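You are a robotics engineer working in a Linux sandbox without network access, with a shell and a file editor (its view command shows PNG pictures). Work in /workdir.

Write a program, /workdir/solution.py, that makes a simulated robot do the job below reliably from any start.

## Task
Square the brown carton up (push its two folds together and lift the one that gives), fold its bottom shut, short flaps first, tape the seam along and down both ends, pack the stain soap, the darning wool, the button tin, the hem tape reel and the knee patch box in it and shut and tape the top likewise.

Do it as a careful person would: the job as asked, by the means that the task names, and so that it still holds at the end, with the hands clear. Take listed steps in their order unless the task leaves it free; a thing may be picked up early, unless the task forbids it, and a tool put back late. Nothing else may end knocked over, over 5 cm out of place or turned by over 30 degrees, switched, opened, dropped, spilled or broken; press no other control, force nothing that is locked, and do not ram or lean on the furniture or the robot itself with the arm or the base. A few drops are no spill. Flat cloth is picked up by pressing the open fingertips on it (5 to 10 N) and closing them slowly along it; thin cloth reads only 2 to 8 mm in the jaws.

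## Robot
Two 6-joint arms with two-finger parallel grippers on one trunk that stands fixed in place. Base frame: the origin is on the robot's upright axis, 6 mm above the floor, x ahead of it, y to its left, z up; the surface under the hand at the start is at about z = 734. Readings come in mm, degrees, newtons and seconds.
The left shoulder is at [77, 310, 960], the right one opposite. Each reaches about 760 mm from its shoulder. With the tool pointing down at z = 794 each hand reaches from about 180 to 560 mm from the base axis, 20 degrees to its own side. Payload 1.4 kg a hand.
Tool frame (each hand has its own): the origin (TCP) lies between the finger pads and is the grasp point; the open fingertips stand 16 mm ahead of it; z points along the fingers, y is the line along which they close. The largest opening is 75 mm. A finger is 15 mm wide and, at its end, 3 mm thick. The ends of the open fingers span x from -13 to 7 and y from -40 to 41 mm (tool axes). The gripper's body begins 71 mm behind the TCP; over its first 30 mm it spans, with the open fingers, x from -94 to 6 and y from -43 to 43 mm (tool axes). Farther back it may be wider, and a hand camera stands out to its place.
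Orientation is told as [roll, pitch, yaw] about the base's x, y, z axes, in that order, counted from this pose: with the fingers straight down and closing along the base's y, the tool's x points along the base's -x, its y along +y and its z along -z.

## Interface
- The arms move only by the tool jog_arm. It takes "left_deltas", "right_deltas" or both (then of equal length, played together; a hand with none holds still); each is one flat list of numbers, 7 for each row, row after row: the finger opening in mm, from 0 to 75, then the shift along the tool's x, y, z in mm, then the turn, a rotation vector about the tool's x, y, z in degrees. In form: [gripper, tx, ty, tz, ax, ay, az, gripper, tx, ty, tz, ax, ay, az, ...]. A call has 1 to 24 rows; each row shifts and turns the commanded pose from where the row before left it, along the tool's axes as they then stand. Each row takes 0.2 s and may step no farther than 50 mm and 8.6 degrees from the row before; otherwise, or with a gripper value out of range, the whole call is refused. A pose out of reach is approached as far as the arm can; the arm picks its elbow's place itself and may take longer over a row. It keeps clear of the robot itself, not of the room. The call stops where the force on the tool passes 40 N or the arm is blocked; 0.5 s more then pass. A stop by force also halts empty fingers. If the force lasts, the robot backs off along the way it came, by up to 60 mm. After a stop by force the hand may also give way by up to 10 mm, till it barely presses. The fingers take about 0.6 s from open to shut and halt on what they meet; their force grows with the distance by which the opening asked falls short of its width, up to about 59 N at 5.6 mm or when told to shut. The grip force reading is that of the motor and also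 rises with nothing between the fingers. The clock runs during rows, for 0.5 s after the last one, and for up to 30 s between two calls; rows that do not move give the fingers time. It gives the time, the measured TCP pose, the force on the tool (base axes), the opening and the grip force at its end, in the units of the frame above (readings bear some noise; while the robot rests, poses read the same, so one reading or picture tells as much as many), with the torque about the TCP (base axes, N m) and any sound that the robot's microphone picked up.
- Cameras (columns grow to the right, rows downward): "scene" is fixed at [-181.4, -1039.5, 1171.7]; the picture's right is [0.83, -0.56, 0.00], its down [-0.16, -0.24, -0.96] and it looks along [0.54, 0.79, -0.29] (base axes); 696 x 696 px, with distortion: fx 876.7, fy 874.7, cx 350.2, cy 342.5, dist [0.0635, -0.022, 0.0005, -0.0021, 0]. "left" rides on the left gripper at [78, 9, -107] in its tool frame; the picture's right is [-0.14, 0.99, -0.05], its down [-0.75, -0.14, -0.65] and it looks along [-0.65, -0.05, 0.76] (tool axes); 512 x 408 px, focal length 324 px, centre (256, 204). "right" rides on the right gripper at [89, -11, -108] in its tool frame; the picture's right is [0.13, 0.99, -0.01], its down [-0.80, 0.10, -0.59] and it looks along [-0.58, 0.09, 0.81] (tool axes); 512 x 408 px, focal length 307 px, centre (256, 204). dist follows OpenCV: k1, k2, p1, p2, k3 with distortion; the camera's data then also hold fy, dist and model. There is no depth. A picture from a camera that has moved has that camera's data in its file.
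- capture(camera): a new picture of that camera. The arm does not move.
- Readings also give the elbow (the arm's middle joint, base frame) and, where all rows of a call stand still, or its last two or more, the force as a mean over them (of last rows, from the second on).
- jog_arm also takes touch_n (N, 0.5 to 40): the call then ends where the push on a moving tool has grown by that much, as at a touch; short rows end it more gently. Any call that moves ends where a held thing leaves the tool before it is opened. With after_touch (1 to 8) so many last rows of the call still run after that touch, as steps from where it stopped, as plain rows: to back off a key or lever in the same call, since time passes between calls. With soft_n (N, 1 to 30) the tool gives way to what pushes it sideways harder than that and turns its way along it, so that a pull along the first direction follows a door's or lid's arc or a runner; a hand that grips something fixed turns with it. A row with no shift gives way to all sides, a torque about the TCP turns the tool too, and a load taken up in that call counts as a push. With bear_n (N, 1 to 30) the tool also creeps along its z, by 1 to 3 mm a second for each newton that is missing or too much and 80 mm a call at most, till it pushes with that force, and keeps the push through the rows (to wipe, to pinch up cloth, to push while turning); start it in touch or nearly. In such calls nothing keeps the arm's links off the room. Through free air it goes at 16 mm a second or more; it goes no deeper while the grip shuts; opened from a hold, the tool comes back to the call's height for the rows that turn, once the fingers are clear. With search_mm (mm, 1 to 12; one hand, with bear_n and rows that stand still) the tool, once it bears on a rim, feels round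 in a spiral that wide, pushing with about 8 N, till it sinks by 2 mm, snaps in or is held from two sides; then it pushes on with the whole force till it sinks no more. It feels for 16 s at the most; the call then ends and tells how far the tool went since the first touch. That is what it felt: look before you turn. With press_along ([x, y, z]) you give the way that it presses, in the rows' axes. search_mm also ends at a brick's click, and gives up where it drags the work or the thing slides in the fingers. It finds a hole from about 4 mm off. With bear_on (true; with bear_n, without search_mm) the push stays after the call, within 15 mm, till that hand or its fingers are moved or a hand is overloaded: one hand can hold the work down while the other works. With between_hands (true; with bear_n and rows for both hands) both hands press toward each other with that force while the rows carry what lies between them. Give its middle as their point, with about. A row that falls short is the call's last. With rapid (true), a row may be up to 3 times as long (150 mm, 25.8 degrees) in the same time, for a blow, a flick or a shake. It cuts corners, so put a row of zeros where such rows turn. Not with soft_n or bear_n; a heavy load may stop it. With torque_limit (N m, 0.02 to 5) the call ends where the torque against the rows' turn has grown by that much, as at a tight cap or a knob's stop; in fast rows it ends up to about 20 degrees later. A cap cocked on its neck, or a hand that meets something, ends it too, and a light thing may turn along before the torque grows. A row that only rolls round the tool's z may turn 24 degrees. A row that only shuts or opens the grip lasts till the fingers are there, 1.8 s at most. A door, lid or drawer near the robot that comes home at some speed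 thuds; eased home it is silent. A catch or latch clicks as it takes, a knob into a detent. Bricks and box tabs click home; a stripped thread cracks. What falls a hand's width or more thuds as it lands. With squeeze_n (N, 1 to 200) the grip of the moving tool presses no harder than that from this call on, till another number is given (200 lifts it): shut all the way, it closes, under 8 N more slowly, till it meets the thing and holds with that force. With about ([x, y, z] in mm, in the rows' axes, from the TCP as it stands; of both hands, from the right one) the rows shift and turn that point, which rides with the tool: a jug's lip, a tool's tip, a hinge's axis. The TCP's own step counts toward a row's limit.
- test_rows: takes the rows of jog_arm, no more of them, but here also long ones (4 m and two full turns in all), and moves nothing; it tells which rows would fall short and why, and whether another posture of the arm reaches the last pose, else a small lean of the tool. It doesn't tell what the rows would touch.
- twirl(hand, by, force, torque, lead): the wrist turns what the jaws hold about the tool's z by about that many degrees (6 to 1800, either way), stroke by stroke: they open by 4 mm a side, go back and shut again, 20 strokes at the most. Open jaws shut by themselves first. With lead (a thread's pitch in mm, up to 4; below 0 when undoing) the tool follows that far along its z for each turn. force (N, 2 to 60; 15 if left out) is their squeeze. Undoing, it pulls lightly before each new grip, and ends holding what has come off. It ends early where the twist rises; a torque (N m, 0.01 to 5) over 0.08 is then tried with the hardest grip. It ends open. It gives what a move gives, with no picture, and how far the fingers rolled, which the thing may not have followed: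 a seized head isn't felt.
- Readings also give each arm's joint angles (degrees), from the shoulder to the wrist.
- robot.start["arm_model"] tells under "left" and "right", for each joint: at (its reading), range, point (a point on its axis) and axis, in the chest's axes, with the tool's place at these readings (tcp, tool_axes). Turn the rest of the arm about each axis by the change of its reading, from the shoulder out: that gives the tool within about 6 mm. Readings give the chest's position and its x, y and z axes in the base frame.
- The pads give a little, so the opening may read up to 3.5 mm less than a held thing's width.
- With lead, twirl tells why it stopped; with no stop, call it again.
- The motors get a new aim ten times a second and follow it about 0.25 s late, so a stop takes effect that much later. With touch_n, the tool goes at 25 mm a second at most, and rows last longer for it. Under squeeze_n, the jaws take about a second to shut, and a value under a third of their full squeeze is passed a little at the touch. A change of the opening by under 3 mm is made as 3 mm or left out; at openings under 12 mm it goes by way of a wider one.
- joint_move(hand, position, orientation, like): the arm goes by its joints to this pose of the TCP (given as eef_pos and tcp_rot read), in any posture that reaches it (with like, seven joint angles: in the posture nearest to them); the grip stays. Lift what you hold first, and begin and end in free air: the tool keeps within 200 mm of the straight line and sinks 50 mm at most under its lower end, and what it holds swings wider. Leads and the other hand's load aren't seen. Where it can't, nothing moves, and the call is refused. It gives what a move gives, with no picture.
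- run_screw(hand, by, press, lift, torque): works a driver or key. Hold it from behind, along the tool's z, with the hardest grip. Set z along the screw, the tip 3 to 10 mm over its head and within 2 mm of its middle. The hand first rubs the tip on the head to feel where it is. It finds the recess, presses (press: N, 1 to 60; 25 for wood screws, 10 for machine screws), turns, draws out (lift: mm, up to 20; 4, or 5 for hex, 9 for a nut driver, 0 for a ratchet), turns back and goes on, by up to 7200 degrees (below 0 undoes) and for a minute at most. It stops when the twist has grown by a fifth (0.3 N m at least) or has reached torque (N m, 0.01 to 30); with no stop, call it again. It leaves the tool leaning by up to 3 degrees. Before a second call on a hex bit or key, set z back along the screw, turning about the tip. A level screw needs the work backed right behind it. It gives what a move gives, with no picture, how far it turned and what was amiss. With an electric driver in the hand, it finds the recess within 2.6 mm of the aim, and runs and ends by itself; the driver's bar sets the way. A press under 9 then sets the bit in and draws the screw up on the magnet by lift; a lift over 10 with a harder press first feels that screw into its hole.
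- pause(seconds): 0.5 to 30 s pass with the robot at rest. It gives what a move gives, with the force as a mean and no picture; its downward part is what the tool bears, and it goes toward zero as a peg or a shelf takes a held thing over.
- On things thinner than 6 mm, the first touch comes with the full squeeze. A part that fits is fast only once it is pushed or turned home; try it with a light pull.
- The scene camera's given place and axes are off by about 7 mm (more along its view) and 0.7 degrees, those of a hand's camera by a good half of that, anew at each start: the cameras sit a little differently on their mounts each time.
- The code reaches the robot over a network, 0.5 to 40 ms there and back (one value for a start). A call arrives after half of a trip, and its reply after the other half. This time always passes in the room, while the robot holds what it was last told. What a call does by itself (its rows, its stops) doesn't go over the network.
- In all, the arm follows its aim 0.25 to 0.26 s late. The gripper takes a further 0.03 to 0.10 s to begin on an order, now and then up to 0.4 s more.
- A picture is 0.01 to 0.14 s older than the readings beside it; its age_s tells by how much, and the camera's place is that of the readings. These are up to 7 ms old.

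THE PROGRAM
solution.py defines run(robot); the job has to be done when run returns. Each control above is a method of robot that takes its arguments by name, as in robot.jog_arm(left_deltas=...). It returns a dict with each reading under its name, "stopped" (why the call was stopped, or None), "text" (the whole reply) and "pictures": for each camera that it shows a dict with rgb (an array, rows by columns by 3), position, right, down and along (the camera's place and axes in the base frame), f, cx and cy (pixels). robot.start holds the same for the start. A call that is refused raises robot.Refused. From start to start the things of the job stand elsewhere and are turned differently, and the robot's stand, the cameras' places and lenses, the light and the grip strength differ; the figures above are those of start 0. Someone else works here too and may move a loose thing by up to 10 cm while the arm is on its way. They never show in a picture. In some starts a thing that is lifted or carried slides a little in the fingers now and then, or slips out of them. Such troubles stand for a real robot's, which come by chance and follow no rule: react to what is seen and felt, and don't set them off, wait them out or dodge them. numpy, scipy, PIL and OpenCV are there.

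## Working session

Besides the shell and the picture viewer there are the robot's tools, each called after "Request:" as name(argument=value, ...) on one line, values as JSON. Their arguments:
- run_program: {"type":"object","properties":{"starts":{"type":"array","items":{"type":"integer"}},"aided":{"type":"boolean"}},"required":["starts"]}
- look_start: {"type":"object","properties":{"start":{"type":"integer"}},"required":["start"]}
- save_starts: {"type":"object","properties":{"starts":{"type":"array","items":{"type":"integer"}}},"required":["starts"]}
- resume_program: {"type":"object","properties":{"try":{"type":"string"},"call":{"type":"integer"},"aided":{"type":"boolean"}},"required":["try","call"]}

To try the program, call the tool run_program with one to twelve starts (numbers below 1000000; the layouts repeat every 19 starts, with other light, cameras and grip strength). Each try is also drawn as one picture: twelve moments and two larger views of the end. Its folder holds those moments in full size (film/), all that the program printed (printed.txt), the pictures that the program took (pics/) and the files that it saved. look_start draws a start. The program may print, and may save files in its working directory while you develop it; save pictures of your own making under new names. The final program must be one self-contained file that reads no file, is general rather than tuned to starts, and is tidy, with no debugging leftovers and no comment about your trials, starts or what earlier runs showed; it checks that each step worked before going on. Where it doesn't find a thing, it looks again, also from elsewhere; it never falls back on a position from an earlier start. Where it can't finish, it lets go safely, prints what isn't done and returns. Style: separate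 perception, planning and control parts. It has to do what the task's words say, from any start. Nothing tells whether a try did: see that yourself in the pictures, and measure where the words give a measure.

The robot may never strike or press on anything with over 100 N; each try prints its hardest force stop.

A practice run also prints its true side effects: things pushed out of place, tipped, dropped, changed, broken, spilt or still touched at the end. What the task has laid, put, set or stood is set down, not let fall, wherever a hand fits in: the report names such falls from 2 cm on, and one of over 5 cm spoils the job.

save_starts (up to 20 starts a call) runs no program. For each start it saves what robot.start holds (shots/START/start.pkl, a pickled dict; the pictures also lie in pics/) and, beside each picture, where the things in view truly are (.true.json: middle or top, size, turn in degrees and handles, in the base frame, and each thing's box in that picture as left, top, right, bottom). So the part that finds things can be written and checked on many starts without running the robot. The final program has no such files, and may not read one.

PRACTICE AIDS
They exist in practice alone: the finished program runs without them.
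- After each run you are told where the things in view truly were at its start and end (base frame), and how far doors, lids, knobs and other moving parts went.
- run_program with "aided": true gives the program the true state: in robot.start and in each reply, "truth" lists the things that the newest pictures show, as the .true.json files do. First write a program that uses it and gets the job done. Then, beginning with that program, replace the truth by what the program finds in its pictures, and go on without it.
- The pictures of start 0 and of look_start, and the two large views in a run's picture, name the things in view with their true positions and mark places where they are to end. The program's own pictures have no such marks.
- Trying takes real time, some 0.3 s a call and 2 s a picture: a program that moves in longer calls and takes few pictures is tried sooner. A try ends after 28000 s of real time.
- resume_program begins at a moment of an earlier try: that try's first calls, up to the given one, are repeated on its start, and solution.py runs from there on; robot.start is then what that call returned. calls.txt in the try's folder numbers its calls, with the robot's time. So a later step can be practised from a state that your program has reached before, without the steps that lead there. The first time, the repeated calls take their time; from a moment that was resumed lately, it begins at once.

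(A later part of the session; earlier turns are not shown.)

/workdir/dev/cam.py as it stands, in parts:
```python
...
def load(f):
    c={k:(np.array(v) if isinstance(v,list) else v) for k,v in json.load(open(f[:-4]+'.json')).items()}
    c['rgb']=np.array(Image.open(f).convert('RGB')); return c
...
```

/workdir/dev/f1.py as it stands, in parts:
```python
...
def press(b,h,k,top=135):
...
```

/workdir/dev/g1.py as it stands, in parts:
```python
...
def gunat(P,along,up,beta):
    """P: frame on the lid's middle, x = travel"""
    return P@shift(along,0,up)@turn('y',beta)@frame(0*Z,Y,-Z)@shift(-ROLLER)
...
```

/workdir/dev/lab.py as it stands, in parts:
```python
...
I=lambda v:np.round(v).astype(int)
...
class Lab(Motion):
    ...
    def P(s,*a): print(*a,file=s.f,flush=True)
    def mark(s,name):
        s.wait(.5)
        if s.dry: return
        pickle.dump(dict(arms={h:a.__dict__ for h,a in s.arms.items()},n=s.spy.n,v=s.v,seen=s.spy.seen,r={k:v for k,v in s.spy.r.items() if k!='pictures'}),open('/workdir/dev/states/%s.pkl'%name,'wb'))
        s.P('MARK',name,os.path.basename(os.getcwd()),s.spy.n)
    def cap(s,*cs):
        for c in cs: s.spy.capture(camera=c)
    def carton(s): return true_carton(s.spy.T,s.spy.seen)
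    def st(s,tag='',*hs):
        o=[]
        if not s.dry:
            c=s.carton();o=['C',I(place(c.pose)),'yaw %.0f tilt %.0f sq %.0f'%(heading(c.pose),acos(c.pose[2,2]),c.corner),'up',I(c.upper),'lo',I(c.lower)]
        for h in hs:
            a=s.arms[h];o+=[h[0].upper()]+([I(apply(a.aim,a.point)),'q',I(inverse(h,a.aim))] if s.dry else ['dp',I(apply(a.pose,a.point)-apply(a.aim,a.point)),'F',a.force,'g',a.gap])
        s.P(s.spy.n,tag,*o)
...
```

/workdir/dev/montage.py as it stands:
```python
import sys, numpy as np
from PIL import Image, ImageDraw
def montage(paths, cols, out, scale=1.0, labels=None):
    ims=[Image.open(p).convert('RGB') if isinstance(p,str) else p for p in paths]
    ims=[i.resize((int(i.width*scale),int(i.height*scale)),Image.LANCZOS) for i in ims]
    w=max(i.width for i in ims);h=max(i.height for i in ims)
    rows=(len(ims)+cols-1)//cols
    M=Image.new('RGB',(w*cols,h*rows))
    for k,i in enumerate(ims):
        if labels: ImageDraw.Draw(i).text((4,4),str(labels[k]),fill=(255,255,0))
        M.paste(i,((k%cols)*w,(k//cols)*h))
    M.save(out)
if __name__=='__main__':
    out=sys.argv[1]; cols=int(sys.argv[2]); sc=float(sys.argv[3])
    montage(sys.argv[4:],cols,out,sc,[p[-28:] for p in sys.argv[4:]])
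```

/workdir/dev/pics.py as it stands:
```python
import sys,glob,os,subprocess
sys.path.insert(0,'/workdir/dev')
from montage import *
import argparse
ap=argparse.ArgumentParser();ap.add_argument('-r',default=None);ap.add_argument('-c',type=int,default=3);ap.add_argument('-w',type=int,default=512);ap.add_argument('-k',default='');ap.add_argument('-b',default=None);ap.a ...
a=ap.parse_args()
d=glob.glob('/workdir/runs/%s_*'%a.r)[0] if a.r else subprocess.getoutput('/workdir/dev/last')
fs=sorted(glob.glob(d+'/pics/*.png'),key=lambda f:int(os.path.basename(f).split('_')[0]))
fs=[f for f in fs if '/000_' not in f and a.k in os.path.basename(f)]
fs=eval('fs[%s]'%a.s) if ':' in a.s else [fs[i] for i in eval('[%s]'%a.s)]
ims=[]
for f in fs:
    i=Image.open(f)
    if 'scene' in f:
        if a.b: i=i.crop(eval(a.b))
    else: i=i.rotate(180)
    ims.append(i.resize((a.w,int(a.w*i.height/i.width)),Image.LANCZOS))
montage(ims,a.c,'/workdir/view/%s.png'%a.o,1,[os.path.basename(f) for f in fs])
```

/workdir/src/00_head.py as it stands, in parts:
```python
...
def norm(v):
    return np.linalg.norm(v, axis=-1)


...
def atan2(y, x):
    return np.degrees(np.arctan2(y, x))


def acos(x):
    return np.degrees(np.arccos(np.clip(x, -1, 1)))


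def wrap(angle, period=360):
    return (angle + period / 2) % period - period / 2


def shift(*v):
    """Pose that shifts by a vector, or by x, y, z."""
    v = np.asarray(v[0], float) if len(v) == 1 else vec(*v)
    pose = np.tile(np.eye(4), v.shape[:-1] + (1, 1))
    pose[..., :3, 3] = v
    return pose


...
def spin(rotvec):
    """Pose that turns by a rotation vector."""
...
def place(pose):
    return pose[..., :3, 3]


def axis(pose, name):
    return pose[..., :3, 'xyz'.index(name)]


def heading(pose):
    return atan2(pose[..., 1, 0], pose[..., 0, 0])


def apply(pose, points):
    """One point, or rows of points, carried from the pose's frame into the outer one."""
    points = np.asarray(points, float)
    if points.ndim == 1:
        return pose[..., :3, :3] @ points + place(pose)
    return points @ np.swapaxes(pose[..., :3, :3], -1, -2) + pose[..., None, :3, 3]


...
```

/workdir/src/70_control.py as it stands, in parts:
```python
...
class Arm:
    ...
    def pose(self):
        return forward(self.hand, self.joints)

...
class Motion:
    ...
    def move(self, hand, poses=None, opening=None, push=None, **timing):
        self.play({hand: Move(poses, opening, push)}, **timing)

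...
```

Request:
resume_program(try="029_start7", call=97, aided=true)

```text
start 7: the program ran to its end; ended at 321 s after 65 calls; force stops 0; side effects: parcel back bottom is still touched; parcel front bottom is still touched; parcel gun is still touched; picture: runs/035_start7/film.png
truly, at the start (base frame, mm): brown carton middle [497.0, -123.0, 749.0], turned -88.0 degrees; stain soap middle [374.0, 167.0, 768.0], turned 13.0 degrees; brown carton inside top [452.0, -125.0, 826.0], turned -88.0 degrees; darning wool middle [472.0, 114.0, 774.0], turned 96.0 degrees; button tin middle [396.0, 86.0, 767.0], turned 166.0 degrees; hem tape reel middle [459.0, 180.0, 768.0], turned -138.0 degrees; knee patch box middle [573.0, 154.0, 765.0], turned 73.0 degrees; brown carton left bottom flap middle [411.0, -91.0, 756.0], turned to 0.0 degrees (shut 90.0, open 0.0); brown carton front bottom flap middle [408.0, -126.0, 749.0], turned to 0.0 degrees (shut 90.0, open 0.0); brown carton left wall middle [495.0, -88.0, 756.0], turned to 2.0 degrees (shut 90.0, open 0.0); brown carton back bottom flap middle [413.0, -276.0, 759.0], turned to 0.0 degrees (shut 90.0, open 0.0); brown carton right bottom flap middle [418.0, -311.0, 752.0], turned to -0.0 degrees (shut 90.0, open 0.0); brown carton back wall middle [502.0, -273.0, 759.0], turned to 178.0 degrees (shut 90.0, open 0.0); brown carton left top flap middle [580.0, -85.0, 756.0], turned to 0.0 degrees (shut 90.0, open 0.0); brown carton front top flap middle [585.0, -120.0, 749.0], turned to 0.0 degrees (shut 90.0, open 0.0); brown carton right wall middle [503.0, -308.0, 752.0], turned to 2.0 degrees (shut 90.0, open 0.0)
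truly, at the end (base frame, mm): brown carton middle [477.0, -135.0, 874.0], turned 170.0 degrees; stain soap middle [374.0, 167.0, 768.0], turned 13.0 degrees; brown carton inside top [463.0, -210.0, 919.0], turned 170.0 degrees; darning wool middle [472.0, 114.0, 774.0], turned 96.0 degrees; button tin middle [396.0, 86.0, 767.0], turned 166.0 degrees; hem tape reel middle [459.0, 180.0, 768.0], turned -138.0 degrees; knee patch box middle [573.0, 154.0, 765.0], turned 73.0 degrees; brown carton front bottom flap middle [470.0, -172.0, 925.0], turned to 90.3 degrees (shut 90.0, open 0.0); brown carton back bottom flap middle [456.0, -248.0, 925.0], turned to 90.3 degrees (shut 90.0, open 0.0); brown carton right bottom flap middle [391.0, -198.0, 921.0], turned to 90.0 degrees (shut 90.0, open 0.0); red tape gun middle [587.0, -224.0, 1098.0], turned -9.0 degrees; brown carton left bottom flap middle [536.0, -223.0, 921.0], turned to 90.0 degrees (shut 90.0, open 0.0); brown carton back wall middle [450.0, -286.0, 874.0], turned to 90.2 degrees (shut 90.0, open 0.0); brown carton right wall middle [353.0, -191.0, 874.0], turned to 89.8 degrees (shut 90.0, open 0.0); brown carton left wall middle [573.0, -230.0, 874.0], turned to 89.8 degrees (shut 90.0, open 0.0); brown carton front top flap middle [477.0, -135.0, 785.0], turned to 0.7 degrees (shut 90.0, open 0.0)
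truly, parts that move: brown carton left bottom flap turns from 90 (shut) to 0 (open) degrees: 0 at the start, 0 to 150 on the way, 90 at the end; brown carton front bottom flap turns from 90 (shut) to 0 (open) degrees: 0 at the start, -3.5 to 90.3 on the way, 90.3 at the end; brown carton left wall turns from 90 (shut) to 0 (open) degrees: 2 at the start, 2 to 89.8 on the way, 89.8 at the end; brown carton back bottom flap turns from 90 (shut) to 0 (open) degrees: 0 at the start, -1.7 to 90.3 on the way, 90.3 at the end; brown carton right bottom flap turns from 90 (shut) to 0 (open) degrees: -0 at the start, -0 to 147.7 on the way, 90 at the end; brown carton back wall turns from 90 (shut) to 0 (open) degrees: 178 at the start, 90.2 to 178 on the way, 90.2 at the end; brown carton left top flap turns from 90 (shut) to 0 (open) degrees: 0 at the start, 0 to 1.3 on the way, 1.3 at the end; brown carton front top flap turns from 90 (shut) to 0 (open) degrees: 0 at the start, 0 to 1.2 on the way, 0.7 at the end
```

```bash
cd /workdir; cat $(dev/last)/log.txt; python3 dev/pics.py -b 80,60,540,500 -w 480
```

```text
tuck 2 14.530393553047288 [ 0.  23.5  0.1] 37.745064797538156
99 in C [ 435 -185  874] yaw -91 tilt 0 sq 87 up [ 84  -2 134   0] lo [0 1 1 1] R dp [-5 -6 -4] F [ 0.2  0.8 -2. ] g 62.1
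100 squeezed C [ 435 -190  874] yaw -91 tilt 0 sq 87 up [ 84  -2 150   0] lo [0 1 1 1] R dp [-4 -5 -8] F [-0.2  0.7 -0. ] g 36.8
103  C [ 436 -182  874] yaw -93 tilt 0 sq 87 up [84 -2 85  0] lo [0 1 1 1]
tuck 0 14.621980440247466 [  6.4 -12.5   0.1] 37.745064797538156
105 in C [ 436 -182  874] yaw -93 tilt 0 sq 87 up [135  -2  85   0] lo [0 1 1 1] R dp [-5  2 -3] F [ 0.3 -0.5 -2.4] g 61.4
106 squeezed C [ 436 -180  874] yaw -93 tilt 0 sq 87 up [148  -2  85   0] lo [0 1 1 1] R dp [-6  2 -6] F [ 0.3 -0.6 -0.6] g 37.8
109  C [ 439 -184  874] yaw -91 tilt 0 sq 87 up [96 -2 85  0] lo [0 1 1 1]
MARK tucked 035_start7 110
carry 11.04084505311922 [  0.8 -33.6  -5.1] 3 -96.73755438772616
114 pinched C [ 440 -183  878] yaw -91 tilt 3 sq 87 up [89 -2 85 -4] lo [0 1 1 1] R dp [ 1  0 -1] F [-0.4 -0.3  1.2] g 2.6
116 there C [ 464 -214  877] yaw 173 tilt 2 sq 87 up [89 -2 85 -2] lo [0 1 1 1] R dp [-3  2 -2] F [-0.1 -0.4  1.1] g 2.6
119  C [ 465 -213  874] yaw 173 tilt 0 sq 87 up [89 -2 85 -2] lo [0 1 1 1]
MARK turned 035_start7 120
longs right 14.639478682032177 [ -1.6  -9.9  -6.6 166.4]
longs left 14.817905557201215 [-4.2 -3.7  2.5 51.6]
125 on C [ 465 -210  876] yaw 173 tilt 1 sq 87 up [89  0 85  0] lo [0 1 1 1] L dp [0 3 2] F [ 0.3 -1.2 -1.7] g 0.0 R dp [ 0 -3 -3] F [ 0.3  0.8 -0.1] g 0.0
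126 4 C [ 463 -209  874] yaw 171 tilt 0 sq 88 up [86  6 85  4] lo [0 1 1 1] L dp [0 2 0] F [ 0.3 -3.  -1.5] g 0.0 R dp [-1 -1 -2] F [0.1 2.1 0.5] g 0.0
127 8 C [ 464 -209  874] yaw 171 tilt 0 sq 88 up [86 10 85  7] lo [0 1 1 1] L dp [-1  3 -1] F [ 0.3 -4.8 -2. ] g 0.0 R dp [1 0 0] F [-0.   3.4  0. ] g 0.0
128 12 C [ 464 -209  874] yaw 171 tilt 0 sq 88 up [86 13 85 10] lo [0 1 1 1] L dp [-2  3 -3] F [ 0.1 -5.6 -1.8] g 0.0 R dp [-1  0  0] F [ 0.8  4.7 -1. ] g 0.0
129 17 C [ 463 -209  874] yaw 171 tilt 0 sq 88 up [86 17 85 13] lo [0 1 1 1] L dp [ 2  3 -1] F [ 0.2 -7.1 -2.7] g 0.0 R dp [0 0 0] F [ 0.8  5.1 -1.5] g 0.0
130 23 C [ 463 -210  874] yaw 171 tilt 0 sq 89 up [86 24 85 20] lo [0 1 1 1] L dp [2 1 0] F [-0.1 -7.4 -2.8] g 0.0 R dp [-1  2  0] F [ 0.9  5.  -1.9] g 0.0
131 30 C [ 463 -210  874] yaw 170 tilt 0 sq 89 up [86 29 86 28] lo [0 1 1 1] L dp [ 1 -3 -1] F [-0.4 -7.  -3.6] g 0.0 R dp [-1  2 -1] F [ 1.2  5.1 -2.9] g 0.0
132 38 C [ 463 -211  874] yaw 170 tilt 0 sq 89 up [86 36 86 35] lo [0 1 1 1] L dp [ 0 -3  1] F [-0.5 -6.1 -4.5] g 0.0 R dp [0 1 0] F [ 1.1  4.5 -3.5] g 0.0
133 46 C [ 462 -212  874] yaw 170 tilt 0 sq 90 up [87 43 86 40] lo [0 2 1 0] L dp [-1 -2  1] F [-0.3 -5.6 -5.5] g 0.0 R dp [ 0  1 -1] F [-0.   3.5 -3.9] g 0.0
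134 55 C [ 462 -211  874] yaw 170 tilt 0 sq 90 up [87 48 87 48] lo [0 2 1 0] L dp [ 0 -2  3] F [-0.3 -4.5 -5.8] g 0.0 R dp [ 0 -1  2] F [ 0.6  3.6 -5.1] g 0.0
135 65 C [ 462 -212  874] yaw 170 tilt 0 sq 90 up [88 56 88 59] lo [0 2 1 0] L dp [ 0 -2  3] F [-0.9 -2.3 -5.9] g 0.0 R dp [0 0 4] F [ 0.7  2.6 -5.6] g 0.0
136 76 C [ 462 -212  874] yaw 170 tilt 0 sq 90 up [89 71 89 72] lo [0 2 1 0] L dp [-1 -4  2] F [-0.3 -1.3 -6.7] g 0.0 R dp [1 2 0] F [-0.1  0.6 -5.8] g 0.0
137 88 C [ 462 -212  874] yaw 170 tilt 0 sq 90 up [90 84 90 88] lo [0 2 1 0] L dp [-2 -4 -1] F [-0.6  1.4 -5.8] g 0.0 R dp [ 1  2 -1] F [-0.7 -1.1 -6. ] g 0.0
139 back C [ 463 -212  874] yaw 170 tilt 0 sq 89 up [87 42 87 43] lo [0 2 1 0]
MARK long 035_start7 140
144 gun C [ 463 -211  874] yaw 170 tilt 0 sq 89 up [87 42 87 43] lo [0 2 1 0] R dp [-1  0  1] F [ 0.8 -0.3 -1.2] g 21.8
hold 13.939998518574544 [-7.1 30. ]
151 on C [ 463 -212  874] yaw 170 tilt 0 sq 90 up [87 44 87 44] lo [0 2 1 0] L dp [ 2 -1 -2] F [-1.4  1.2  0.2] g 74.9
152 51 C [ 463 -211  874] yaw 170 tilt 0 sq 90 up [88 57 88 56] lo [0 2 1 0] L dp [ 2 -1 -1] F [-1.1  1.1 -3.4] g 49.0
153 61 C [ 463 -210  874] yaw 170 tilt 0 sq 90 up [88 70 88 68] lo [0 2 1 1] L dp [ 0  2 -4] F [-0.6  0.4 -5.7] g 38.1
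154 71 C [ 463 -210  874] yaw 170 tilt 0 sq 90 up [89 85 89 83] lo [0 2 1 1] L dp [ -3   5 -10] F [ 0.1  0.  -8.3] g 28.5
155 80 C [ 463 -210  874] yaw 170 tilt 0 sq 90 up [90 90 90 90] lo [0 2 1 1] L dp [-3  5 -5] F [  0.2  -0.  -11.1] g 21.4
156 90 C [ 463 -210  874] yaw 170 tilt 0 sq 90 up [90 90 90 90] lo [0 2 1 1] L dp [-1 -2  5] F [  0.1   0.3 -15. ] g 21.4
161 ready C [ 463 -210  874] yaw 170 tilt 0 sq 90 up [90 90 90 90] lo [0 1 1 1] R dp [ 2 -1  6] F [-0.1  0.3  4.6] g 21.8
      gun err [-3 10  7] roller [-152    1   16]
MARK ready 035_start7 162
```

```bash
cd /workdir
python3 - <<'E'
import pickle
s=pickle.load(open('/workdir/dev/states/ready.pkl','rb'))
for k,v in s['seen'].items():
    if 'gun' in k or 'tape' in k or 'inside' in k or 'seam' in k: print(v)
print(list(s['seen']))
E
```

```text
{'name': 'brown carton inside', 'top': [463.0, -210.0, 919.0], 'size': [208.0, 138.0], 'yaw': 170.0}
{'name': 'hem tape reel', 'centre': [459.0, 180.0, 768.0], 'size': [50.0, 48.0, 28.0], 'yaw': -138.0, 'tilt': 0, 'foot_top_z': [754.0, 782.0]}
{'name': 'red tape gun', 'centre': [587.0, -224.0, 1098.0], 'size': [307.0, 125.0, 58.0], 'yaw': -9.0, 'tilt': 91, 'foot_top_z': [933.0, 1263.0], 'handles': [[527.0, -215.0, 1171.0]]}
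['brown carton', 'stain soap', 'inside', 'darning wool', 'button tin', 'knee patch box', 'back bottom flap', 'right bottom flap', 'back wall', 'left bottom flap', 'front bottom flap', 'right wall', 'left wall', 'back top flap', 'goods board', 'left top flap', 'right top flap', 'front top flap', 'hem tape reel', 'red tape gun']
```

View /workdir/view/a.png

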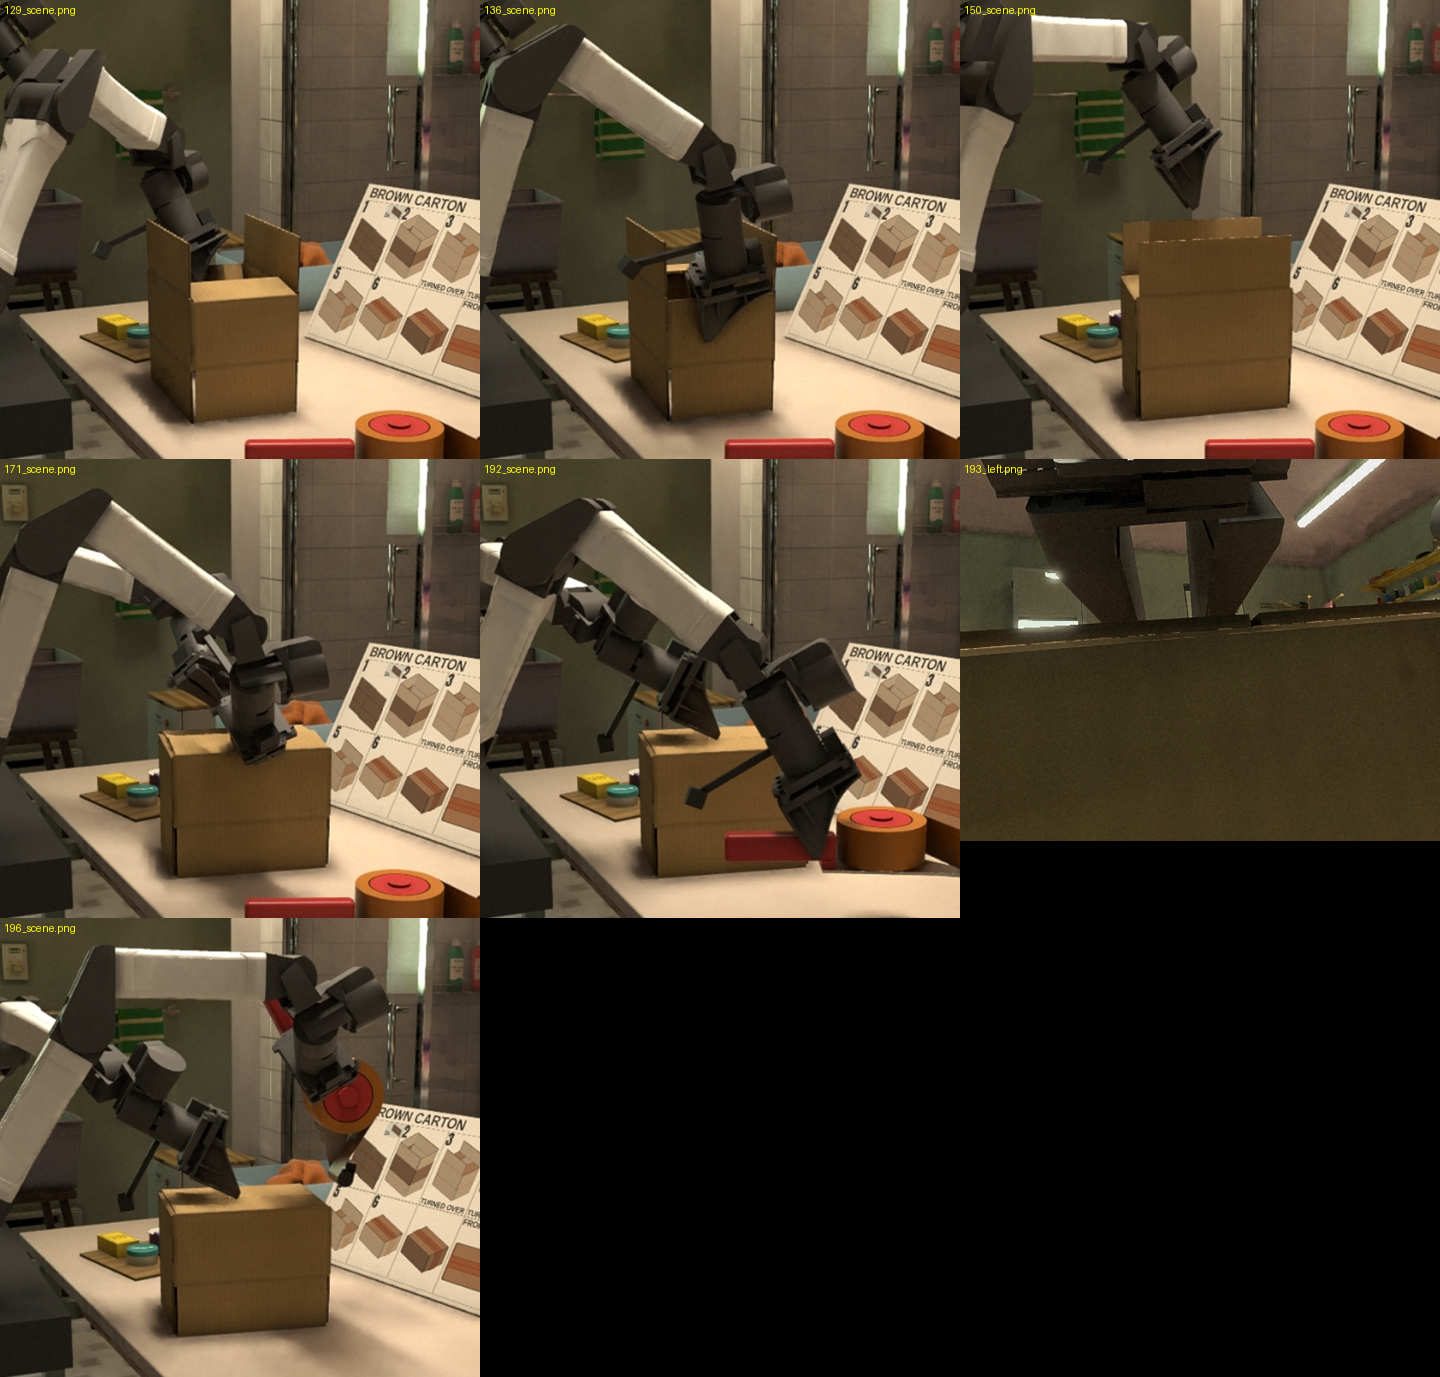

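```bash
cd /workdir; cat > dev/t1.py <<'E'
from f7 import *
from scipy.optimize import least_squares
def true_gun(b):
    t=b.spy.T['red tape gun'];G=b.R.pose@inv(b.v['g'])
    def res(x):
        T=G@shift(x[:3])@spin(x[3:]);return np.r_[place(T)-t['centre'],apply(T,(-93.5,-17.2,0))-t['handles'][0],wrap(heading(T)-t['yaw'])*norm(T[:2,0]),acos(T[2,2])-t['tilt'],x[3:]*.02]
    x=least_squares(res,np.zeros(6)).x;return G@shift(x[:3])@spin(x[3:]),x
def gs(b,tag):
    b.st(tag,'right')
    if b.dry or 'red tape gun' not in b.spy.T: return
    G,x=true_gun(b);M=inv(lid(b.carton()))@G;b.P('       roller',I(apply(M,ROLLER)),'beta %.0f'%atan2(-M[0,0],-M[2,0]),'slip',I(x),[v for k,v in b.spy.T.items() if 'tape' in k and k not in('red tape gun','hem tape reel')])
def go(b,P,along,up,beta,fx=0,fz=0,**k): b.move('right',gunat(P,along,up,beta)@b.v['g'],push=axis(P,'x')*fx+Z*fz,**{'pace':5,'rows':2,**k});gs(b,(along,up,beta))
def run(robot):
    b=Lab(robot,'ready');G,x=true_gun(b);b.P(x);b.v['g']=inv(G)@b.R.pose;b.R.point=apply(inv(b.v['g']),ROLLER);P=lid(b.carton())
    b.R.load=(b.R.load[0],4.3)
    go(b,P,-145,-35,20);go(b,P,-125,-35,20,1);go(b,P,-125,-35,20,5);b.cap('scene')
    go(b,P,-125,-18,20,5);go(b,P,-125,0,22,5,0);go(b,P,-122,9,24,4,-4);go(b,P,-113,12,26,1,-7);b.cap('scene')
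    go(b,P,-90,12,28,1,-8);go(b,P,-70,12,28,1,-8);b.cap('scene');b.mark('t1')
    go(b,P,-70,40,28);b.cap('scene')
E
python3 dev/lab.py t1 ready; dev/use t1
```

```text
[-7.8 -0.8 -8.9 -0.2  1.   1. ]
163 (-145, -35, 20) R [ 606 -236  892] q [-11  46 -44  70  59  88]
164 (-125, -35, 20) R [ 586 -232  892] q [-11  39 -32  65  59  88]
165 (-125, -35, 20) R [ 586 -232  892] q [-11  39 -32  65  59  88]
167 (-125, -18, 20) R [ 586 -232  909] q [-11  40 -37  70  59  88]
168 (-125, 0, 22) R [ 586 -232  927] q [-11  38 -37  70  59  88]
169 (-122, 9, 24) R [ 583 -232  936] q [-11  34 -32  67  60  88]
170 (-113, 12, 26) R [ 575 -230  939] q [-11  28 -23  62  60  88]
172 (-90, 12, 28) R [ 552 -226  939] q [-11  20 -11  55  60  88]
173 (-70, 12, 28) R [ 532 -223  939] q [-12  15  -5  54  60  88]
176 (-70, 40, 28) R [ 532 -223  967] q [-12  16 -12  61  60  88]
```

Request:
resume_program(try="035_start7", call=162, aided=true)

```text
start 7: the program ran to its end; ended at 337 s after 15 calls; force stops 0; side effects: parcel back bottom is still touched; parcel front bottom is still touched; parcel gun is still touched; picture: runs/036_start7/film.png
truly, at the start (base frame, mm): brown carton middle [497.0, -123.0, 749.0], turned -88.0 degrees; stain soap middle [374.0, 167.0, 768.0], turned 13.0 degrees; brown carton inside top [452.0, -125.0, 826.0], turned -88.0 degrees; darning wool middle [472.0, 114.0, 774.0], turned 96.0 degrees; button tin middle [396.0, 86.0, 767.0], turned 166.0 degrees; hem tape reel middle [459.0, 180.0, 768.0], turned -138.0 degrees; knee patch box middle [573.0, 154.0, 765.0], turned 73.0 degrees; brown carton left bottom flap middle [411.0, -91.0, 756.0], turned to 0.0 degrees (shut 90.0, open 0.0); brown carton front bottom flap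 middle [408.0, -126.0, 749.0], turned to 0.0 degrees (shut 90.0, open 0.0); brown carton left wall middle [495.0, -88.0, 756.0], turned to 2.0 degrees (shut 90.0, open 0.0); brown carton back bottom flap middle [413.0, -276.0, 759.0], turned to 0.0 degrees (shut 90.0, open 0.0); brown carton right bottom flap middle [418.0, -311.0, 752.0], turned to -0.0 degrees (shut 90.0, open 0.0); brown carton back wall middle [502.0, -273.0, 759.0], turned to 178.0 degrees (shut 90.0, open 0.0); brown carton left top flap middle [580.0, -85.0, 756.0], turned to 0.0 degrees (shut 90.0, open 0.0); brown carton front top flap middle [585.0, -120.0, 749.0], turned to 0.0 degrees (shut 90.0, open 0.0); brown carton right wall middle [503.0, -308.0, 752.0], turned to 2.0 degrees (shut 90.0, open 0.0)
truly, at the end (base frame, mm): brown carton middle [446.0, -136.0, 874.0], turned 168.0 degrees; stain soap middle [374.0, 167.0, 768.0], turned 13.0 degrees; brown carton inside top [430.0, -211.0, 919.0], turned 168.0 degrees; darning wool middle [472.0, 114.0, 774.0], turned 96.0 degrees; button tin middle [396.0, 86.0, 767.0], turned 166.0 degrees; hem tape reel middle [459.0, 180.0, 768.0], turned -138.0 degrees; knee patch box middle [573.0, 154.0, 765.0], turned 73.0 degrees; brown carton front bottom flap middle [438.0, -174.0, 925.0], turned to 90.3 degrees (shut 90.0, open 0.0); brown carton back bottom flap middle [421.0, -249.0, 925.0], turned to 90.3 degrees (shut 90.0, open 0.0); brown carton left bottom flap middle [502.0, -227.0, 921.0], turned to 90.0 degrees (shut 90.0, open 0.0); red tape gun middle [517.0, -224.0, 1094.0], turned -13.0 degrees; brown carton right bottom flap middle [358.0, -196.0, 921.0], turned to 90.0 degrees (shut 90.0, open 0.0); brown carton back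 wall middle [413.0, -287.0, 874.0], turned to 90.2 degrees (shut 90.0, open 0.0); brown carton left wall middle [539.0, -235.0, 874.0], turned to 89.8 degrees (shut 90.0, open 0.0); brown carton right wall middle [320.0, -188.0, 874.0], turned to 89.8 degrees (shut 90.0, open 0.0); brown carton front top flap middle [446.0, -136.0, 785.0], turned to -0.4 degrees (shut 90.0, open 0.0)
truly, parts that move: brown carton left bottom flap turns from 90 (shut) to 0 (open) degrees: 0 at the start, 0 to 150 on the way, 90 at the end; brown carton front bottom flap turns from 90 (shut) to 0 (open) degrees: 0 at the start, -3.5 to 90.3 on the way, 90.3 at the end; brown carton left wall turns from 90 (shut) to 0 (open) degrees: 2 at the start, 2 to 89.8 on the way, 89.8 at the end; brown carton back bottom flap turns from 90 (shut) to 0 (open) degrees: 0 at the start, -1.7 to 90.3 on the way, 90.3 at the end; brown carton right bottom flap turns from 90 (shut) to 0 (open) degrees: -0 at the start, -0 to 147.7 on the way, 90 at the end; brown carton back wall turns from 90 (shut) to 0 (open) degrees: 178 at the start, 90.2 to 178 on the way, 90.2 at the end; brown carton left top flap turns from 90 (shut) to 0 (open) degrees: 0 at the start, 0 to 1.3 on the way, 1.3 at the end; brown carton front top flap turns from 90 (shut) to 0 (open) degrees: 0 at the start, -0.6 to 1.2 on the way, -0.4 at the end
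```

```bash
cd /workdir; cat $(dev/last)/log.txt; python3 dev/pics.py -b 260,220,480,440 -w 440 -c 4
```

```text
[-7.8 -0.8 -8.9 -0.2  1.   1. ]
163 (-145, -35, 20) C [ 463 -210  874] yaw 170 tilt 0 sq 90 up [90 90 90 90] lo [0 1 1 1] R dp [-1  5  4] F [ 0.1 -0.7  4.7] g 21.8
       roller [-141   -4  -32] beta 20 slip [ 0 -1  0  0  0  0] []
164 (-125, -35, 20) C [ 463 -210  874] yaw 170 tilt 0 sq 90 up [90 90 90 90] lo [0 1 1 1] R dp [ 4  1 -5] F [-1.3 -0.3  4.8] g 21.8
       roller [-128   -2  -42] beta 20 slip [ 1 -1  0  0  0  0] []
165 (-125, -35, 20) C [ 463 -210  874] yaw 170 tilt 0 sq 90 up [90 90 90 90] lo [0 1 1 1] R dp [ 3  1 -6] F [-5.1  0.3  4.9] g 21.8
       roller [-128   -2  -42] beta 20 slip [1 0 0 0 0 0] []
  # 167 ['heard: rip']
167 (-125, -18, 20) C [ 463 -210  874] yaw 170 tilt 0 sq 90 up [90 90 90 90] lo [0 1 1 1] R dp [0 1 0] F [-4.7  0.5  4.7] g 21.8
       roller [-127   -1  -19] beta 20 slip [ 0 -1  0  1  0  1] []
168 (-125, 0, 22) C [ 463 -210  874] yaw 170 tilt 0 sq 90 up [90 90 90 90] lo [0 1 1 1] R dp [  0   1 -12] F [-4.8  0.3  5.4] g 21.8
       roller [-126   -1  -13] beta 21 slip [ 1 -1  1  1  0  0] []
169 (-122, 9, 24) C [ 463 -210  874] yaw 170 tilt 0 sq 90 up [90 90 90 90] lo [0 1 1 1] R dp [  1  -5 -28] F [-5.1 -0.2  4. ] g 21.8
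       roller [-126    8  -20] beta 22 slip [1 0 2 0 0 0] []
  # 170 ['heard: rip']
170 (-113, 12, 26) C [ 462 -211  874] yaw 170 tilt 0 sq 90 up [90 90 90 90] lo [0 1 1 0] R dp [ 10 -17 -35] F [-4.5 -1.   3.7] g 21.8
       roller [-125   15  -25] beta 25 slip [ 1 -1  1  0  0  0] []
172 (-90, 12, 28) C [ 450 -213  874] yaw 169 tilt 0 sq 90 up [90 90 90 90] lo [ 0  1  1 -1] R dp [ 19 -25 -35] F [-5.8 -0.6  3.3] g 21.8
       roller [-127   17  -23] beta 29 slip [1 1 1 0 0 0] []
173 (-70, 12, 28) C [ 430 -212  874] yaw 168 tilt 0 sq 90 up [90 90 90 90] lo [ 0  1  1 -1] R dp [ 17 -29 -34] F [-5.8 -0.5  4.1] g 21.8
       roller [-128   17  -23] beta 29 slip [2 1 2 0 0 1] []
MARK t1 036_start7 175
176 (-70, 40, 28) C [ 430 -211  874] yaw 168 tilt 0 sq 90 up [90 90 90 90] lo [0 2 1 0] R dp [  3  -6 -21] F [-1.5 -0.5  6.4] g 21.8
       roller [-106   -4   18] beta 27 slip [1 0 2 1 0 0] []
```

View /workdir/view/a.png

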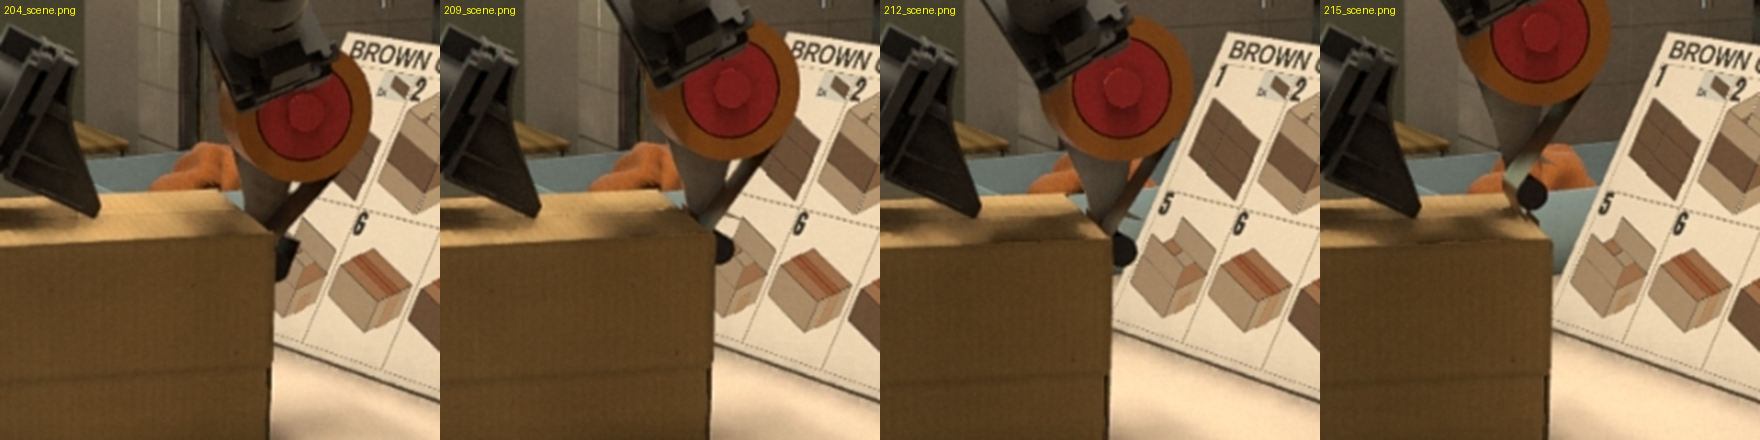

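```bash
cd /workdir
cat > dev/t2.py <<'E'
from t1 import *
END=113.5;RR=12;ARC=RR*np.pi/2
def track(s):
    """s: way of the roller's centre from the middle of the lid -> point, normal, tangent in the lid frame"""
    a=abs(s);g=np.sign(s) or 1;t=np.degrees(np.clip(a-END,0,ARC)/RR);n=vec(g*sin(t),0,cos(t))
    return vec(g*min(a,END),0,-max(a-END-ARC,0))+RR*n,n,np.cross(Y,n)
def roll(b,P,S,beta,press,v):
    arm=b.R;R=P[:3,:3]
    for s in S:
        p,n,t=track(s);F=R@(v['T']*t+v['side']*Y-press(s)*n)
        b.move('right',gunat(P,p[0],p[2],beta(s))@b.v['g'],push=F,pace=5,rows=2)
        m=R.T@arm.miss;v['T']=np.clip(v['T']+.12*m@t,0,9);v['side']=np.clip(v['side']+.08*m[1],-4,4);gs(b,'%.0f T%.1f S%.1f'%(s,v['T'],v['side']))
def aside(b,P,along=-10,y=55):
    h='left';c=b.carton();a=b.L;b.move(h,shift(20*Z)@a.aim,push=0*Z,rows=4)
    T=shift(apply(P,(along,-y,0))-apply(a.aim,TIP))@a.aim;b.move(h,shift(20*Z)@T,0);b.move(h,T,pace=5);b.move(h,push=-18*Z,rows=4);b.st('aside',h)
def run(robot):
    b=Lab(robot,'ready');G,x=true_gun(b);b.v['g']=inv(G)@b.R.pose;b.R.point=apply(inv(b.v['g']),ROLLER);P=b.v['P']=lid(b.carton());b.R.load=(b.R.load[0],4.3)
    beta=lambda s:np.interp(s,[-150,-110,100,125],[20,26,48,52]);press=lambda s:np.interp(abs(s),[END,END+ARC],[6,3]);v=b.v['v']=dict(T=0,side=0);s0=END+ARC+42
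    b.move('left',push=-20*Z);go(b,P,-145,-42,20);go(b,P,-125,-42,20,1);roll(b,P,[-s0],beta,press,v);v['T']=3
    roll(b,P,[-162,-150,-140,-133,-127,-121,-115,-108,-98,-85],beta,press,v);b.cap('scene')
    aside(b,P);roll(b,P,[-60,-30,0,30,60,85,100,110],beta,press,v);b.cap('scene');b.mark('t2')
    roll(b,P,[116,122,128,135,145,160,s0],beta,press,v);b.cap('scene','left');b.mark('t3')
    for be in(42,34,26,18): roll(b,P,[s0+(52-be)/3],lambda s:be,press,v)
    b.cap('scene');go(b,P,150,-50,18);b.cap('scene')
E
python3 dev/lab.py t2 ready; dev/use t2
```

```text
164 (-145, -42, 20) R [ 606 -236  885] q [-11  46 -41  68  59  88]
165 (-125, -42, 20) R [ 586 -232  885] q [-11  39 -30  64  59  88]
166 -174 T0.0 S1.5 R [ 587 -232  885] q [-11  39 -30  64  59  88]
167 -162 T0.0 S2.6 R [ 587 -232  897] q [-11  40 -34  67  59  88]
168 -150 T0.0 S2.1 R [ 587 -232  909] q [-11  40 -38  70  59  88]
169 -140 T0.0 S2.0 R [ 587 -232  919] q [-11  38 -36  69  59  88]
170 -133 T0.0 S2.0 R [ 587 -232  926] q [-11  37 -35  68  60  88]
171 -127 T0.0 S1.7 R [ 586 -232  932] q [-11  35 -34  67  60  88]
172 -121 T0.0 S0.8 R [ 582 -231  936] q [-11  33 -31  66  60  88]
173 -115 T0.0 S-0.5 R [ 577 -230  939] q [-11  30 -26  64  60  88]
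174 -108 T0.0 S-1.0 R [ 570 -229  939] q [-11  27 -21  61  60  88]
175 -98 T0.0 S-1.0 R [ 560 -227  939] q [-11  23 -15  57  60  88]
176 -85 T0.0 S-0.9 R [ 547 -225  939] q [-12  18  -8  54  60  88]
181 aside L [ 483 -158  927] q [-55  44 -17  10  32 -21]
182 -60 T0.0 S-0.8 R [ 522 -221  939] q [-12  10   4  48  60  88]
183 -30 T0.0 S-0.7 R [ 493 -216  939] q [-12   0  16  43  60  87]
184 0 T0.0 S-0.7 R [ 463 -210  939] q [-12 -10  27  39  60  87]
185 30 T0.0 S-0.7 R [ 434 -205  939] q [-13 -20  36  37  61  86]
186 60 T0.0 S-0.6 R [ 404 -200  939] q [-13 -30  44  37  61  86]
187 85 T0.0 S-0.5 R [ 380 -196  939] q [-14 -39  50  39  62  85]
188 100 T0.0 S-0.5 R [ 365 -193  939] q [-14 -45  52  41  62  84]
189 110 T0.0 S-0.4 R [ 355 -191  939] q [-15 -50  55  42  63  83]
192 116 T0.0 S-0.7 R [ 349 -190  938] q [-15 -53  56  43  63  83]
193 122 T1.7 S-0.9 R [ 344 -189  936] q [-16 -55  58  44  63  82]
194 128 T3.9 S-0.9 R [ 340 -189  931] q [-16 -57  59  44  64  82]
195 135 T5.8 S-1.2 R [ 340 -189  924] q [-16 -58  61  43  64  82]
196 145 T5.5 S-1.7 R [ 340 -189  914] q [-16 -58  63  41  64  82]
197 160 T5.8 S-1.9 R [ 340 -189  899] q [-16 -59  67  39  64  82]
198 174 T5.8 S-2.0 R [ 340 -189  885] q [-16 -60  70  36  64  82]
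202 178 T5.7 S-2.2 R [ 340 -189  881] q [-15 -45  61  39  62  83]
203 180 T6.2 S-2.2 R [ 340 -189  879] q [-14 -35  53  44  61  84]
204 183 T6.7 S-2.3 R [ 340 -189  876] q [-13 -25  45  49  60  85]
205 186 T7.1 S-2.4 R [ 340 -189  873] q [-13 -15  37  54  60  85]
207 (150, -50, 18) R [ 316 -184  877] q [-13 -21  41  58  60  85]
```

Request:
resume_program(try="035_start7", call=162, aided=true)

```text
start 7: the program crashed; ended at 354 s after 24 calls; force stops 1, the hardest at 40 N; side effects: parcel right is still touched; parcel right bottom is still touched; parcel front bottom is still touched; parcel gun is still touched; picture: runs/037_start7/film.png
truly, at the start (base frame, mm): brown carton middle [497.0, -123.0, 749.0], turned -88.0 degrees; stain soap middle [374.0, 167.0, 768.0], turned 13.0 degrees; brown carton inside top [452.0, -125.0, 826.0], turned -88.0 degrees; darning wool middle [472.0, 114.0, 774.0], turned 96.0 degrees; button tin middle [396.0, 86.0, 767.0], turned 166.0 degrees; hem tape reel middle [459.0, 180.0, 768.0], turned -138.0 degrees; knee patch box middle [573.0, 154.0, 765.0], turned 73.0 degrees; brown carton left bottom flap middle [411.0, -91.0, 756.0], turned to 0.0 degrees (shut 90.0, open 0.0); brown carton front bottom flap middle [408.0, -126.0, 749.0], turned to 0.0 degrees (shut 90.0, open 0.0); brown carton left wall middle [495.0, -88.0, 756.0], turned to 2.0 degrees (shut 90.0, open 0.0); brown carton back bottom flap middle [413.0, -276.0, 759.0], turned to 0.0 degrees (shut 90.0, open 0.0); brown carton right bottom flap middle [418.0, -311.0, 752.0], turned to -0.0 degrees (shut 90.0, open 0.0); brown carton back wall middle [502.0, -273.0, 759.0], turned to 178.0 degrees (shut 90.0, open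 0.0); brown carton left top flap middle [580.0, -85.0, 756.0], turned to 0.0 degrees (shut 90.0, open 0.0); brown carton front top flap middle [585.0, -120.0, 749.0], turned to 0.0 degrees (shut 90.0, open 0.0); brown carton right wall middle [503.0, -308.0, 752.0], turned to 2.0 degrees (shut 90.0, open 0.0)
truly, at the end (base frame, mm): brown carton inside top [368.0, -199.0, 916.0], turned 157.0 degrees; brown carton left bottom flap middle [433.0, -225.0, 920.0], turned to 89.7 degrees (shut 90.0, open 0.0); brown carton front bottom flap middle [382.0, -164.0, 926.0], turned to 87.7 degrees (shut 90.0, open 0.0); brown carton back bottom flap middle [344.0, -239.0, 941.0], turned to 56.6 degrees (shut 90.0, open 0.0); red tape gun middle [413.0, -244.0, 1071.0], turned -25.0 degrees; brown carton left wall middle [469.0, -240.0, 874.0], turned to 87.4 degrees (shut 90.0, open 0.0); brown carton right bottom flap middle [296.0, -171.0, 918.0], turned to 89.6 degrees (shut 90.0, open 0.0); brown carton back wall middle [334.0, -266.0, 868.0], turned to 92.6 degrees (shut 90.0, open 0.0); brown carton right wall middle [263.0, -153.0, 870.0], turned to 87.4 degrees (shut 90.0, open 0.0); brown carton back top flap middle [342.0, -249.0, 783.0], turned to 23.6 degrees (shut 90.0, open 0.0); brown carton left top flap middle [472.0, -236.0, 789.0], turned to 0.8 degrees (shut 90.0, open 0.0); brown carton front top flap middle [402.0, -123.0, 787.0], turned to -1.6 degrees (shut 90.0, open 0.0); brown carton right top flap middle [267.0, -150.0, 785.0], turned to 1.5 degrees (shut 90.0, open 0.0); goods board middle [474.0, 135.0, 751.0], turned -74.0 degrees; carton leaflet middle [823.0, -141.0, 880.0], turned -76.0 degrees
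truly, parts that move: brown carton left bottom flap turns from 90 (shut) to 0 (open) degrees: 0 at the start, 0 to 90 on the way, 89.7 at the end; brown carton front bottom flap turns from 90 (shut) to 0 (open) degrees: 0 at the start, 0 to 90.3 on the way, 87.7 at the end; brown carton left wall turns from 90 (shut) to 0 (open) degrees: 2 at the start, 2 to 89.8 on the way, 87.4 at the end; brown carton back bottom flap turns from 90 (shut) to 0 (open) degrees: 0 at the start, 0 to 90.3 on the way, 56.6 at the end; brown carton right bottom flap turns from 90 (shut) to 0 (open) degrees: -0 at the start, -0 to 90 on the way, 89.6 at the end; brown carton back wall turns from 90 (shut) to 0 (open) degrees: 178 at the start, 90.2 to 178 on the way, 92.6 at the end; brown carton left top flap turns from 90 (shut) to 0 (open) degrees: 0 at the start, 0 to 1.3 on the way, 0.8 at the end; brown carton front top flap turns from 90 (shut) to 0 (open) degrees: 0 at the start, -1.6 to 1 on the way, -1.6 at the end
Traceback (most recent call last):
  File "/workdir/dev/t2.py", line 21, in run
    aside(b,P);roll(b,P,[-60,-30,0,30,60,85,100,110],beta,press,v);b.cap('scene');b.mark('t2')
               ~~~~^^^^^^^^^^^^^^^^^^^^^^^^^^^^^^^^^^^^^^^^^^^^^^^
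  File "/workdir/dev/t2.py", line 11, in roll
    b.move('right',gunat(P,p[0],p[2],beta(s))@b.v['g'],push=F,pace=5,rows=2)
    ~~~~~~^^^^^^^^^^^^^^^^^^^^^^^^^^^^^^^^^^^^^^^^^^^^^^^^^^^^^^^^^^^^^^^^^^
  File "/workdir/src/70_control.py", line 135, in move
    self.play({hand: Move(poses, opening, push)}, **timing)
    ~~~~~~~~~^^^^^^^^^^^^^^^^^^^^^^^^^^^^^^^^^^^^^^^^^^^^^^
  File "/workdir/src/70_control.py", line 132, in play
    raise Trouble(f"a move was cut short ({reply['stopped'] or 'out of reach'})")
lab.Trouble: a move was cut short (stopped in row 7 (right hand): the force on the tool passed its limit at 40 N (the readings are from after the stop); the commanded pose is now the measured one)
```

```bash
cd /workdir; cat $(dev/last)/log.txt | sed 's/tilt.* up/up/; s/lo \[.*\] R/R/; s/g 21.8//' | tr -s ' '; python3 dev/pics.py -b 150,170,450,470 -w 440 -c 4
```

```text
164 (-145, -42, 20) C [ 463 -210 874] yaw 170 up [90 90 90 90] R dp [-1 5 4] F [-0.3 -1. 5.2] 
 roller [-142 -4 -39] beta 20 slip [ 1 -1 0 0 0 0] []
165 (-125, -42, 20) C [ 462 -210 874] yaw 170 up [90 90 90 90] R dp [ 5 2 -7] F [-1.7 -0.6 5.3] 
 roller [-130 -2 -50] beta 20 slip [ 1 -1 1 1 0 0] []
166 -174 T0.8 S0.3 C [ 462 -210 874] yaw 170 up [90 90 90 90] R dp [ 5 3 -7] F [-3.6 -0.2 5.2] 
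 roller [-130 -1 -50] beta 20 slip [1 0 2 1 0 0] []
167 -162 T3.1 S0.5 C [ 462 -210 874] yaw 170 up [90 90 90 90] R dp [ 1 3 -1] F [-2.7 -0. 7.2] 
 roller [-126 -2 -31] beta 20 slip [ 1 -1 0 0 0 0] []
168 -150 T3.1 S0.8 C [ 462 -210 874] yaw 170 up [90 90 90 90] R dp [3 4 0] F [-3.4 -0.6 7.5] 
 roller [-127 -2 -19] beta 20 slip [ 1 -1 1 0 0 0] []
169 -140 T2.3 S1.1 C [ 462 -210 874] yaw 170 up [90 90 90 90] R dp [1 3 6] F [-2.9 -0.7 7.1] 
 roller [-124 -2 -3] beta 21 slip [ 1 -1 0 0 0 -1] []
170 -133 T2.1 S1.4 C [ 462 -210 874] yaw 170 up [90 90 90 90] R dp [0 3 2] F [-2.8 -0.8 6.2] 
 roller [-123 -2 0] beta 22 slip [ 1 -1 0 -1 0 -1] []
171 -127 T1.6 S1.6 C [ 462 -210 874] yaw 170 up [90 90 90 90] R dp [-4 4 2] F [-4.1 -0.9 4.2] 
 roller [-118 -1 6] beta 22 slip [ 0 -1 0 -1 0 0] []
 # 172 ['heard: rip']
172 -121 T1.5 S1.8 C [ 462 -210 874] yaw 170 up [90 90 90 90] R dp [-3 3 -3] F [-3.9 -1. 1. ] 
 roller [-117 0 6] beta 23 slip [ 1 -1 1 0 0 0] []
173 -115 T2.6 S0.9 C [ 462 -210 874] yaw 170 up [90 90 90 90] R dp [ 6 -13 -11] F [-3.2 -0.6 -0.4] 
 roller [-123 13 0] beta 25 slip [1 0 1 1 0 0] []
 # 174 ['heard: snap']
174 -108 T4.5 S-1.5 C [ 462 -210 874] yaw 170 up [90 90 90 90] R dp [ 11 -32 -39] F [-6. -0. 5.3] 
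 roller [-127 33 -26] beta 26 slip [ 1 1 2 1 -1 0] []
175 -98 T6.7 S-3.7 C [ 457 -208 874] yaw 169 up [90 90 90 90] R dp [ 13 -31 -34] F [-7.6 2.8 4.3] 
 roller [-126 31 -22] beta 28 slip [0 1 1 0 0 1] []
176 -85 T6.3 S-4.0 C [ 426 -196 874] yaw 169 up [90 90 90 90] R dp [ -5 -10 -34] F [-7.9 3.8 3.7] 
 roller [-128 19 -22] beta 27 slip [1 1 2 0 0 2] []
 # 178 ['heard: rip']
 # 179 ['heard: rip']
181 aside C [ 400 -170 874] yaw 161 up [89 57 90 83] lo [0 0 1 1] L dp [-33 -30 9] F [ 5.4 1.8 -18.6] g 0.0
 # 182 ['heard: rip']
182 -60 T5.3 S-3.9 C [ 398 -174 874] yaw 161 up [89 59 90 85] R dp [ -8 2 -24] F [-7.9 2.2 4.1] 
 roller [-127 5 -12] beta 28 slip [1 0 0 0 0 1] []
183 -30 T6.9 S-4.0 C [ 397 -177 874] yaw 161 up [89 60 90 86] R dp [ 12 -9 -20] F [-10.6 1.4 5.9] g 22.4
 roller [-127 11 -5] beta 38 slip [1 2 1 1 0 3] []
184 0 T9.0 S-4.0 C [ 388 -185 873] yaw 161 up [90 61 90 88] R dp [ 24 -25 -12] F [-9.7 5.1 2.1] g 22.7
 roller [-122 14 5] beta 40 slip [2 3 2 2 0 3] []
 # 185 ['the left forearm leant on something, up to 14 N']
185 30 T9.0 S-4.0 C [ 375 -194 873] yaw 159 up [90 61 90 88] R dp [ 33 -52 -7] F [-2.6 13.2 -7.6] g 22.4
 roller [-118 23 6] beta 40 slip [3 1 3 2 1 2] []
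 # 186 ['the left forearm leant on something, up to 25 N', 'stops so far: 1, the hardest at 40 N', 'stopped in row 7 (right hand): the force on the tool passed its limit at 40 N (the readings are from after the stop); the commanded pose is now the measured one']
```

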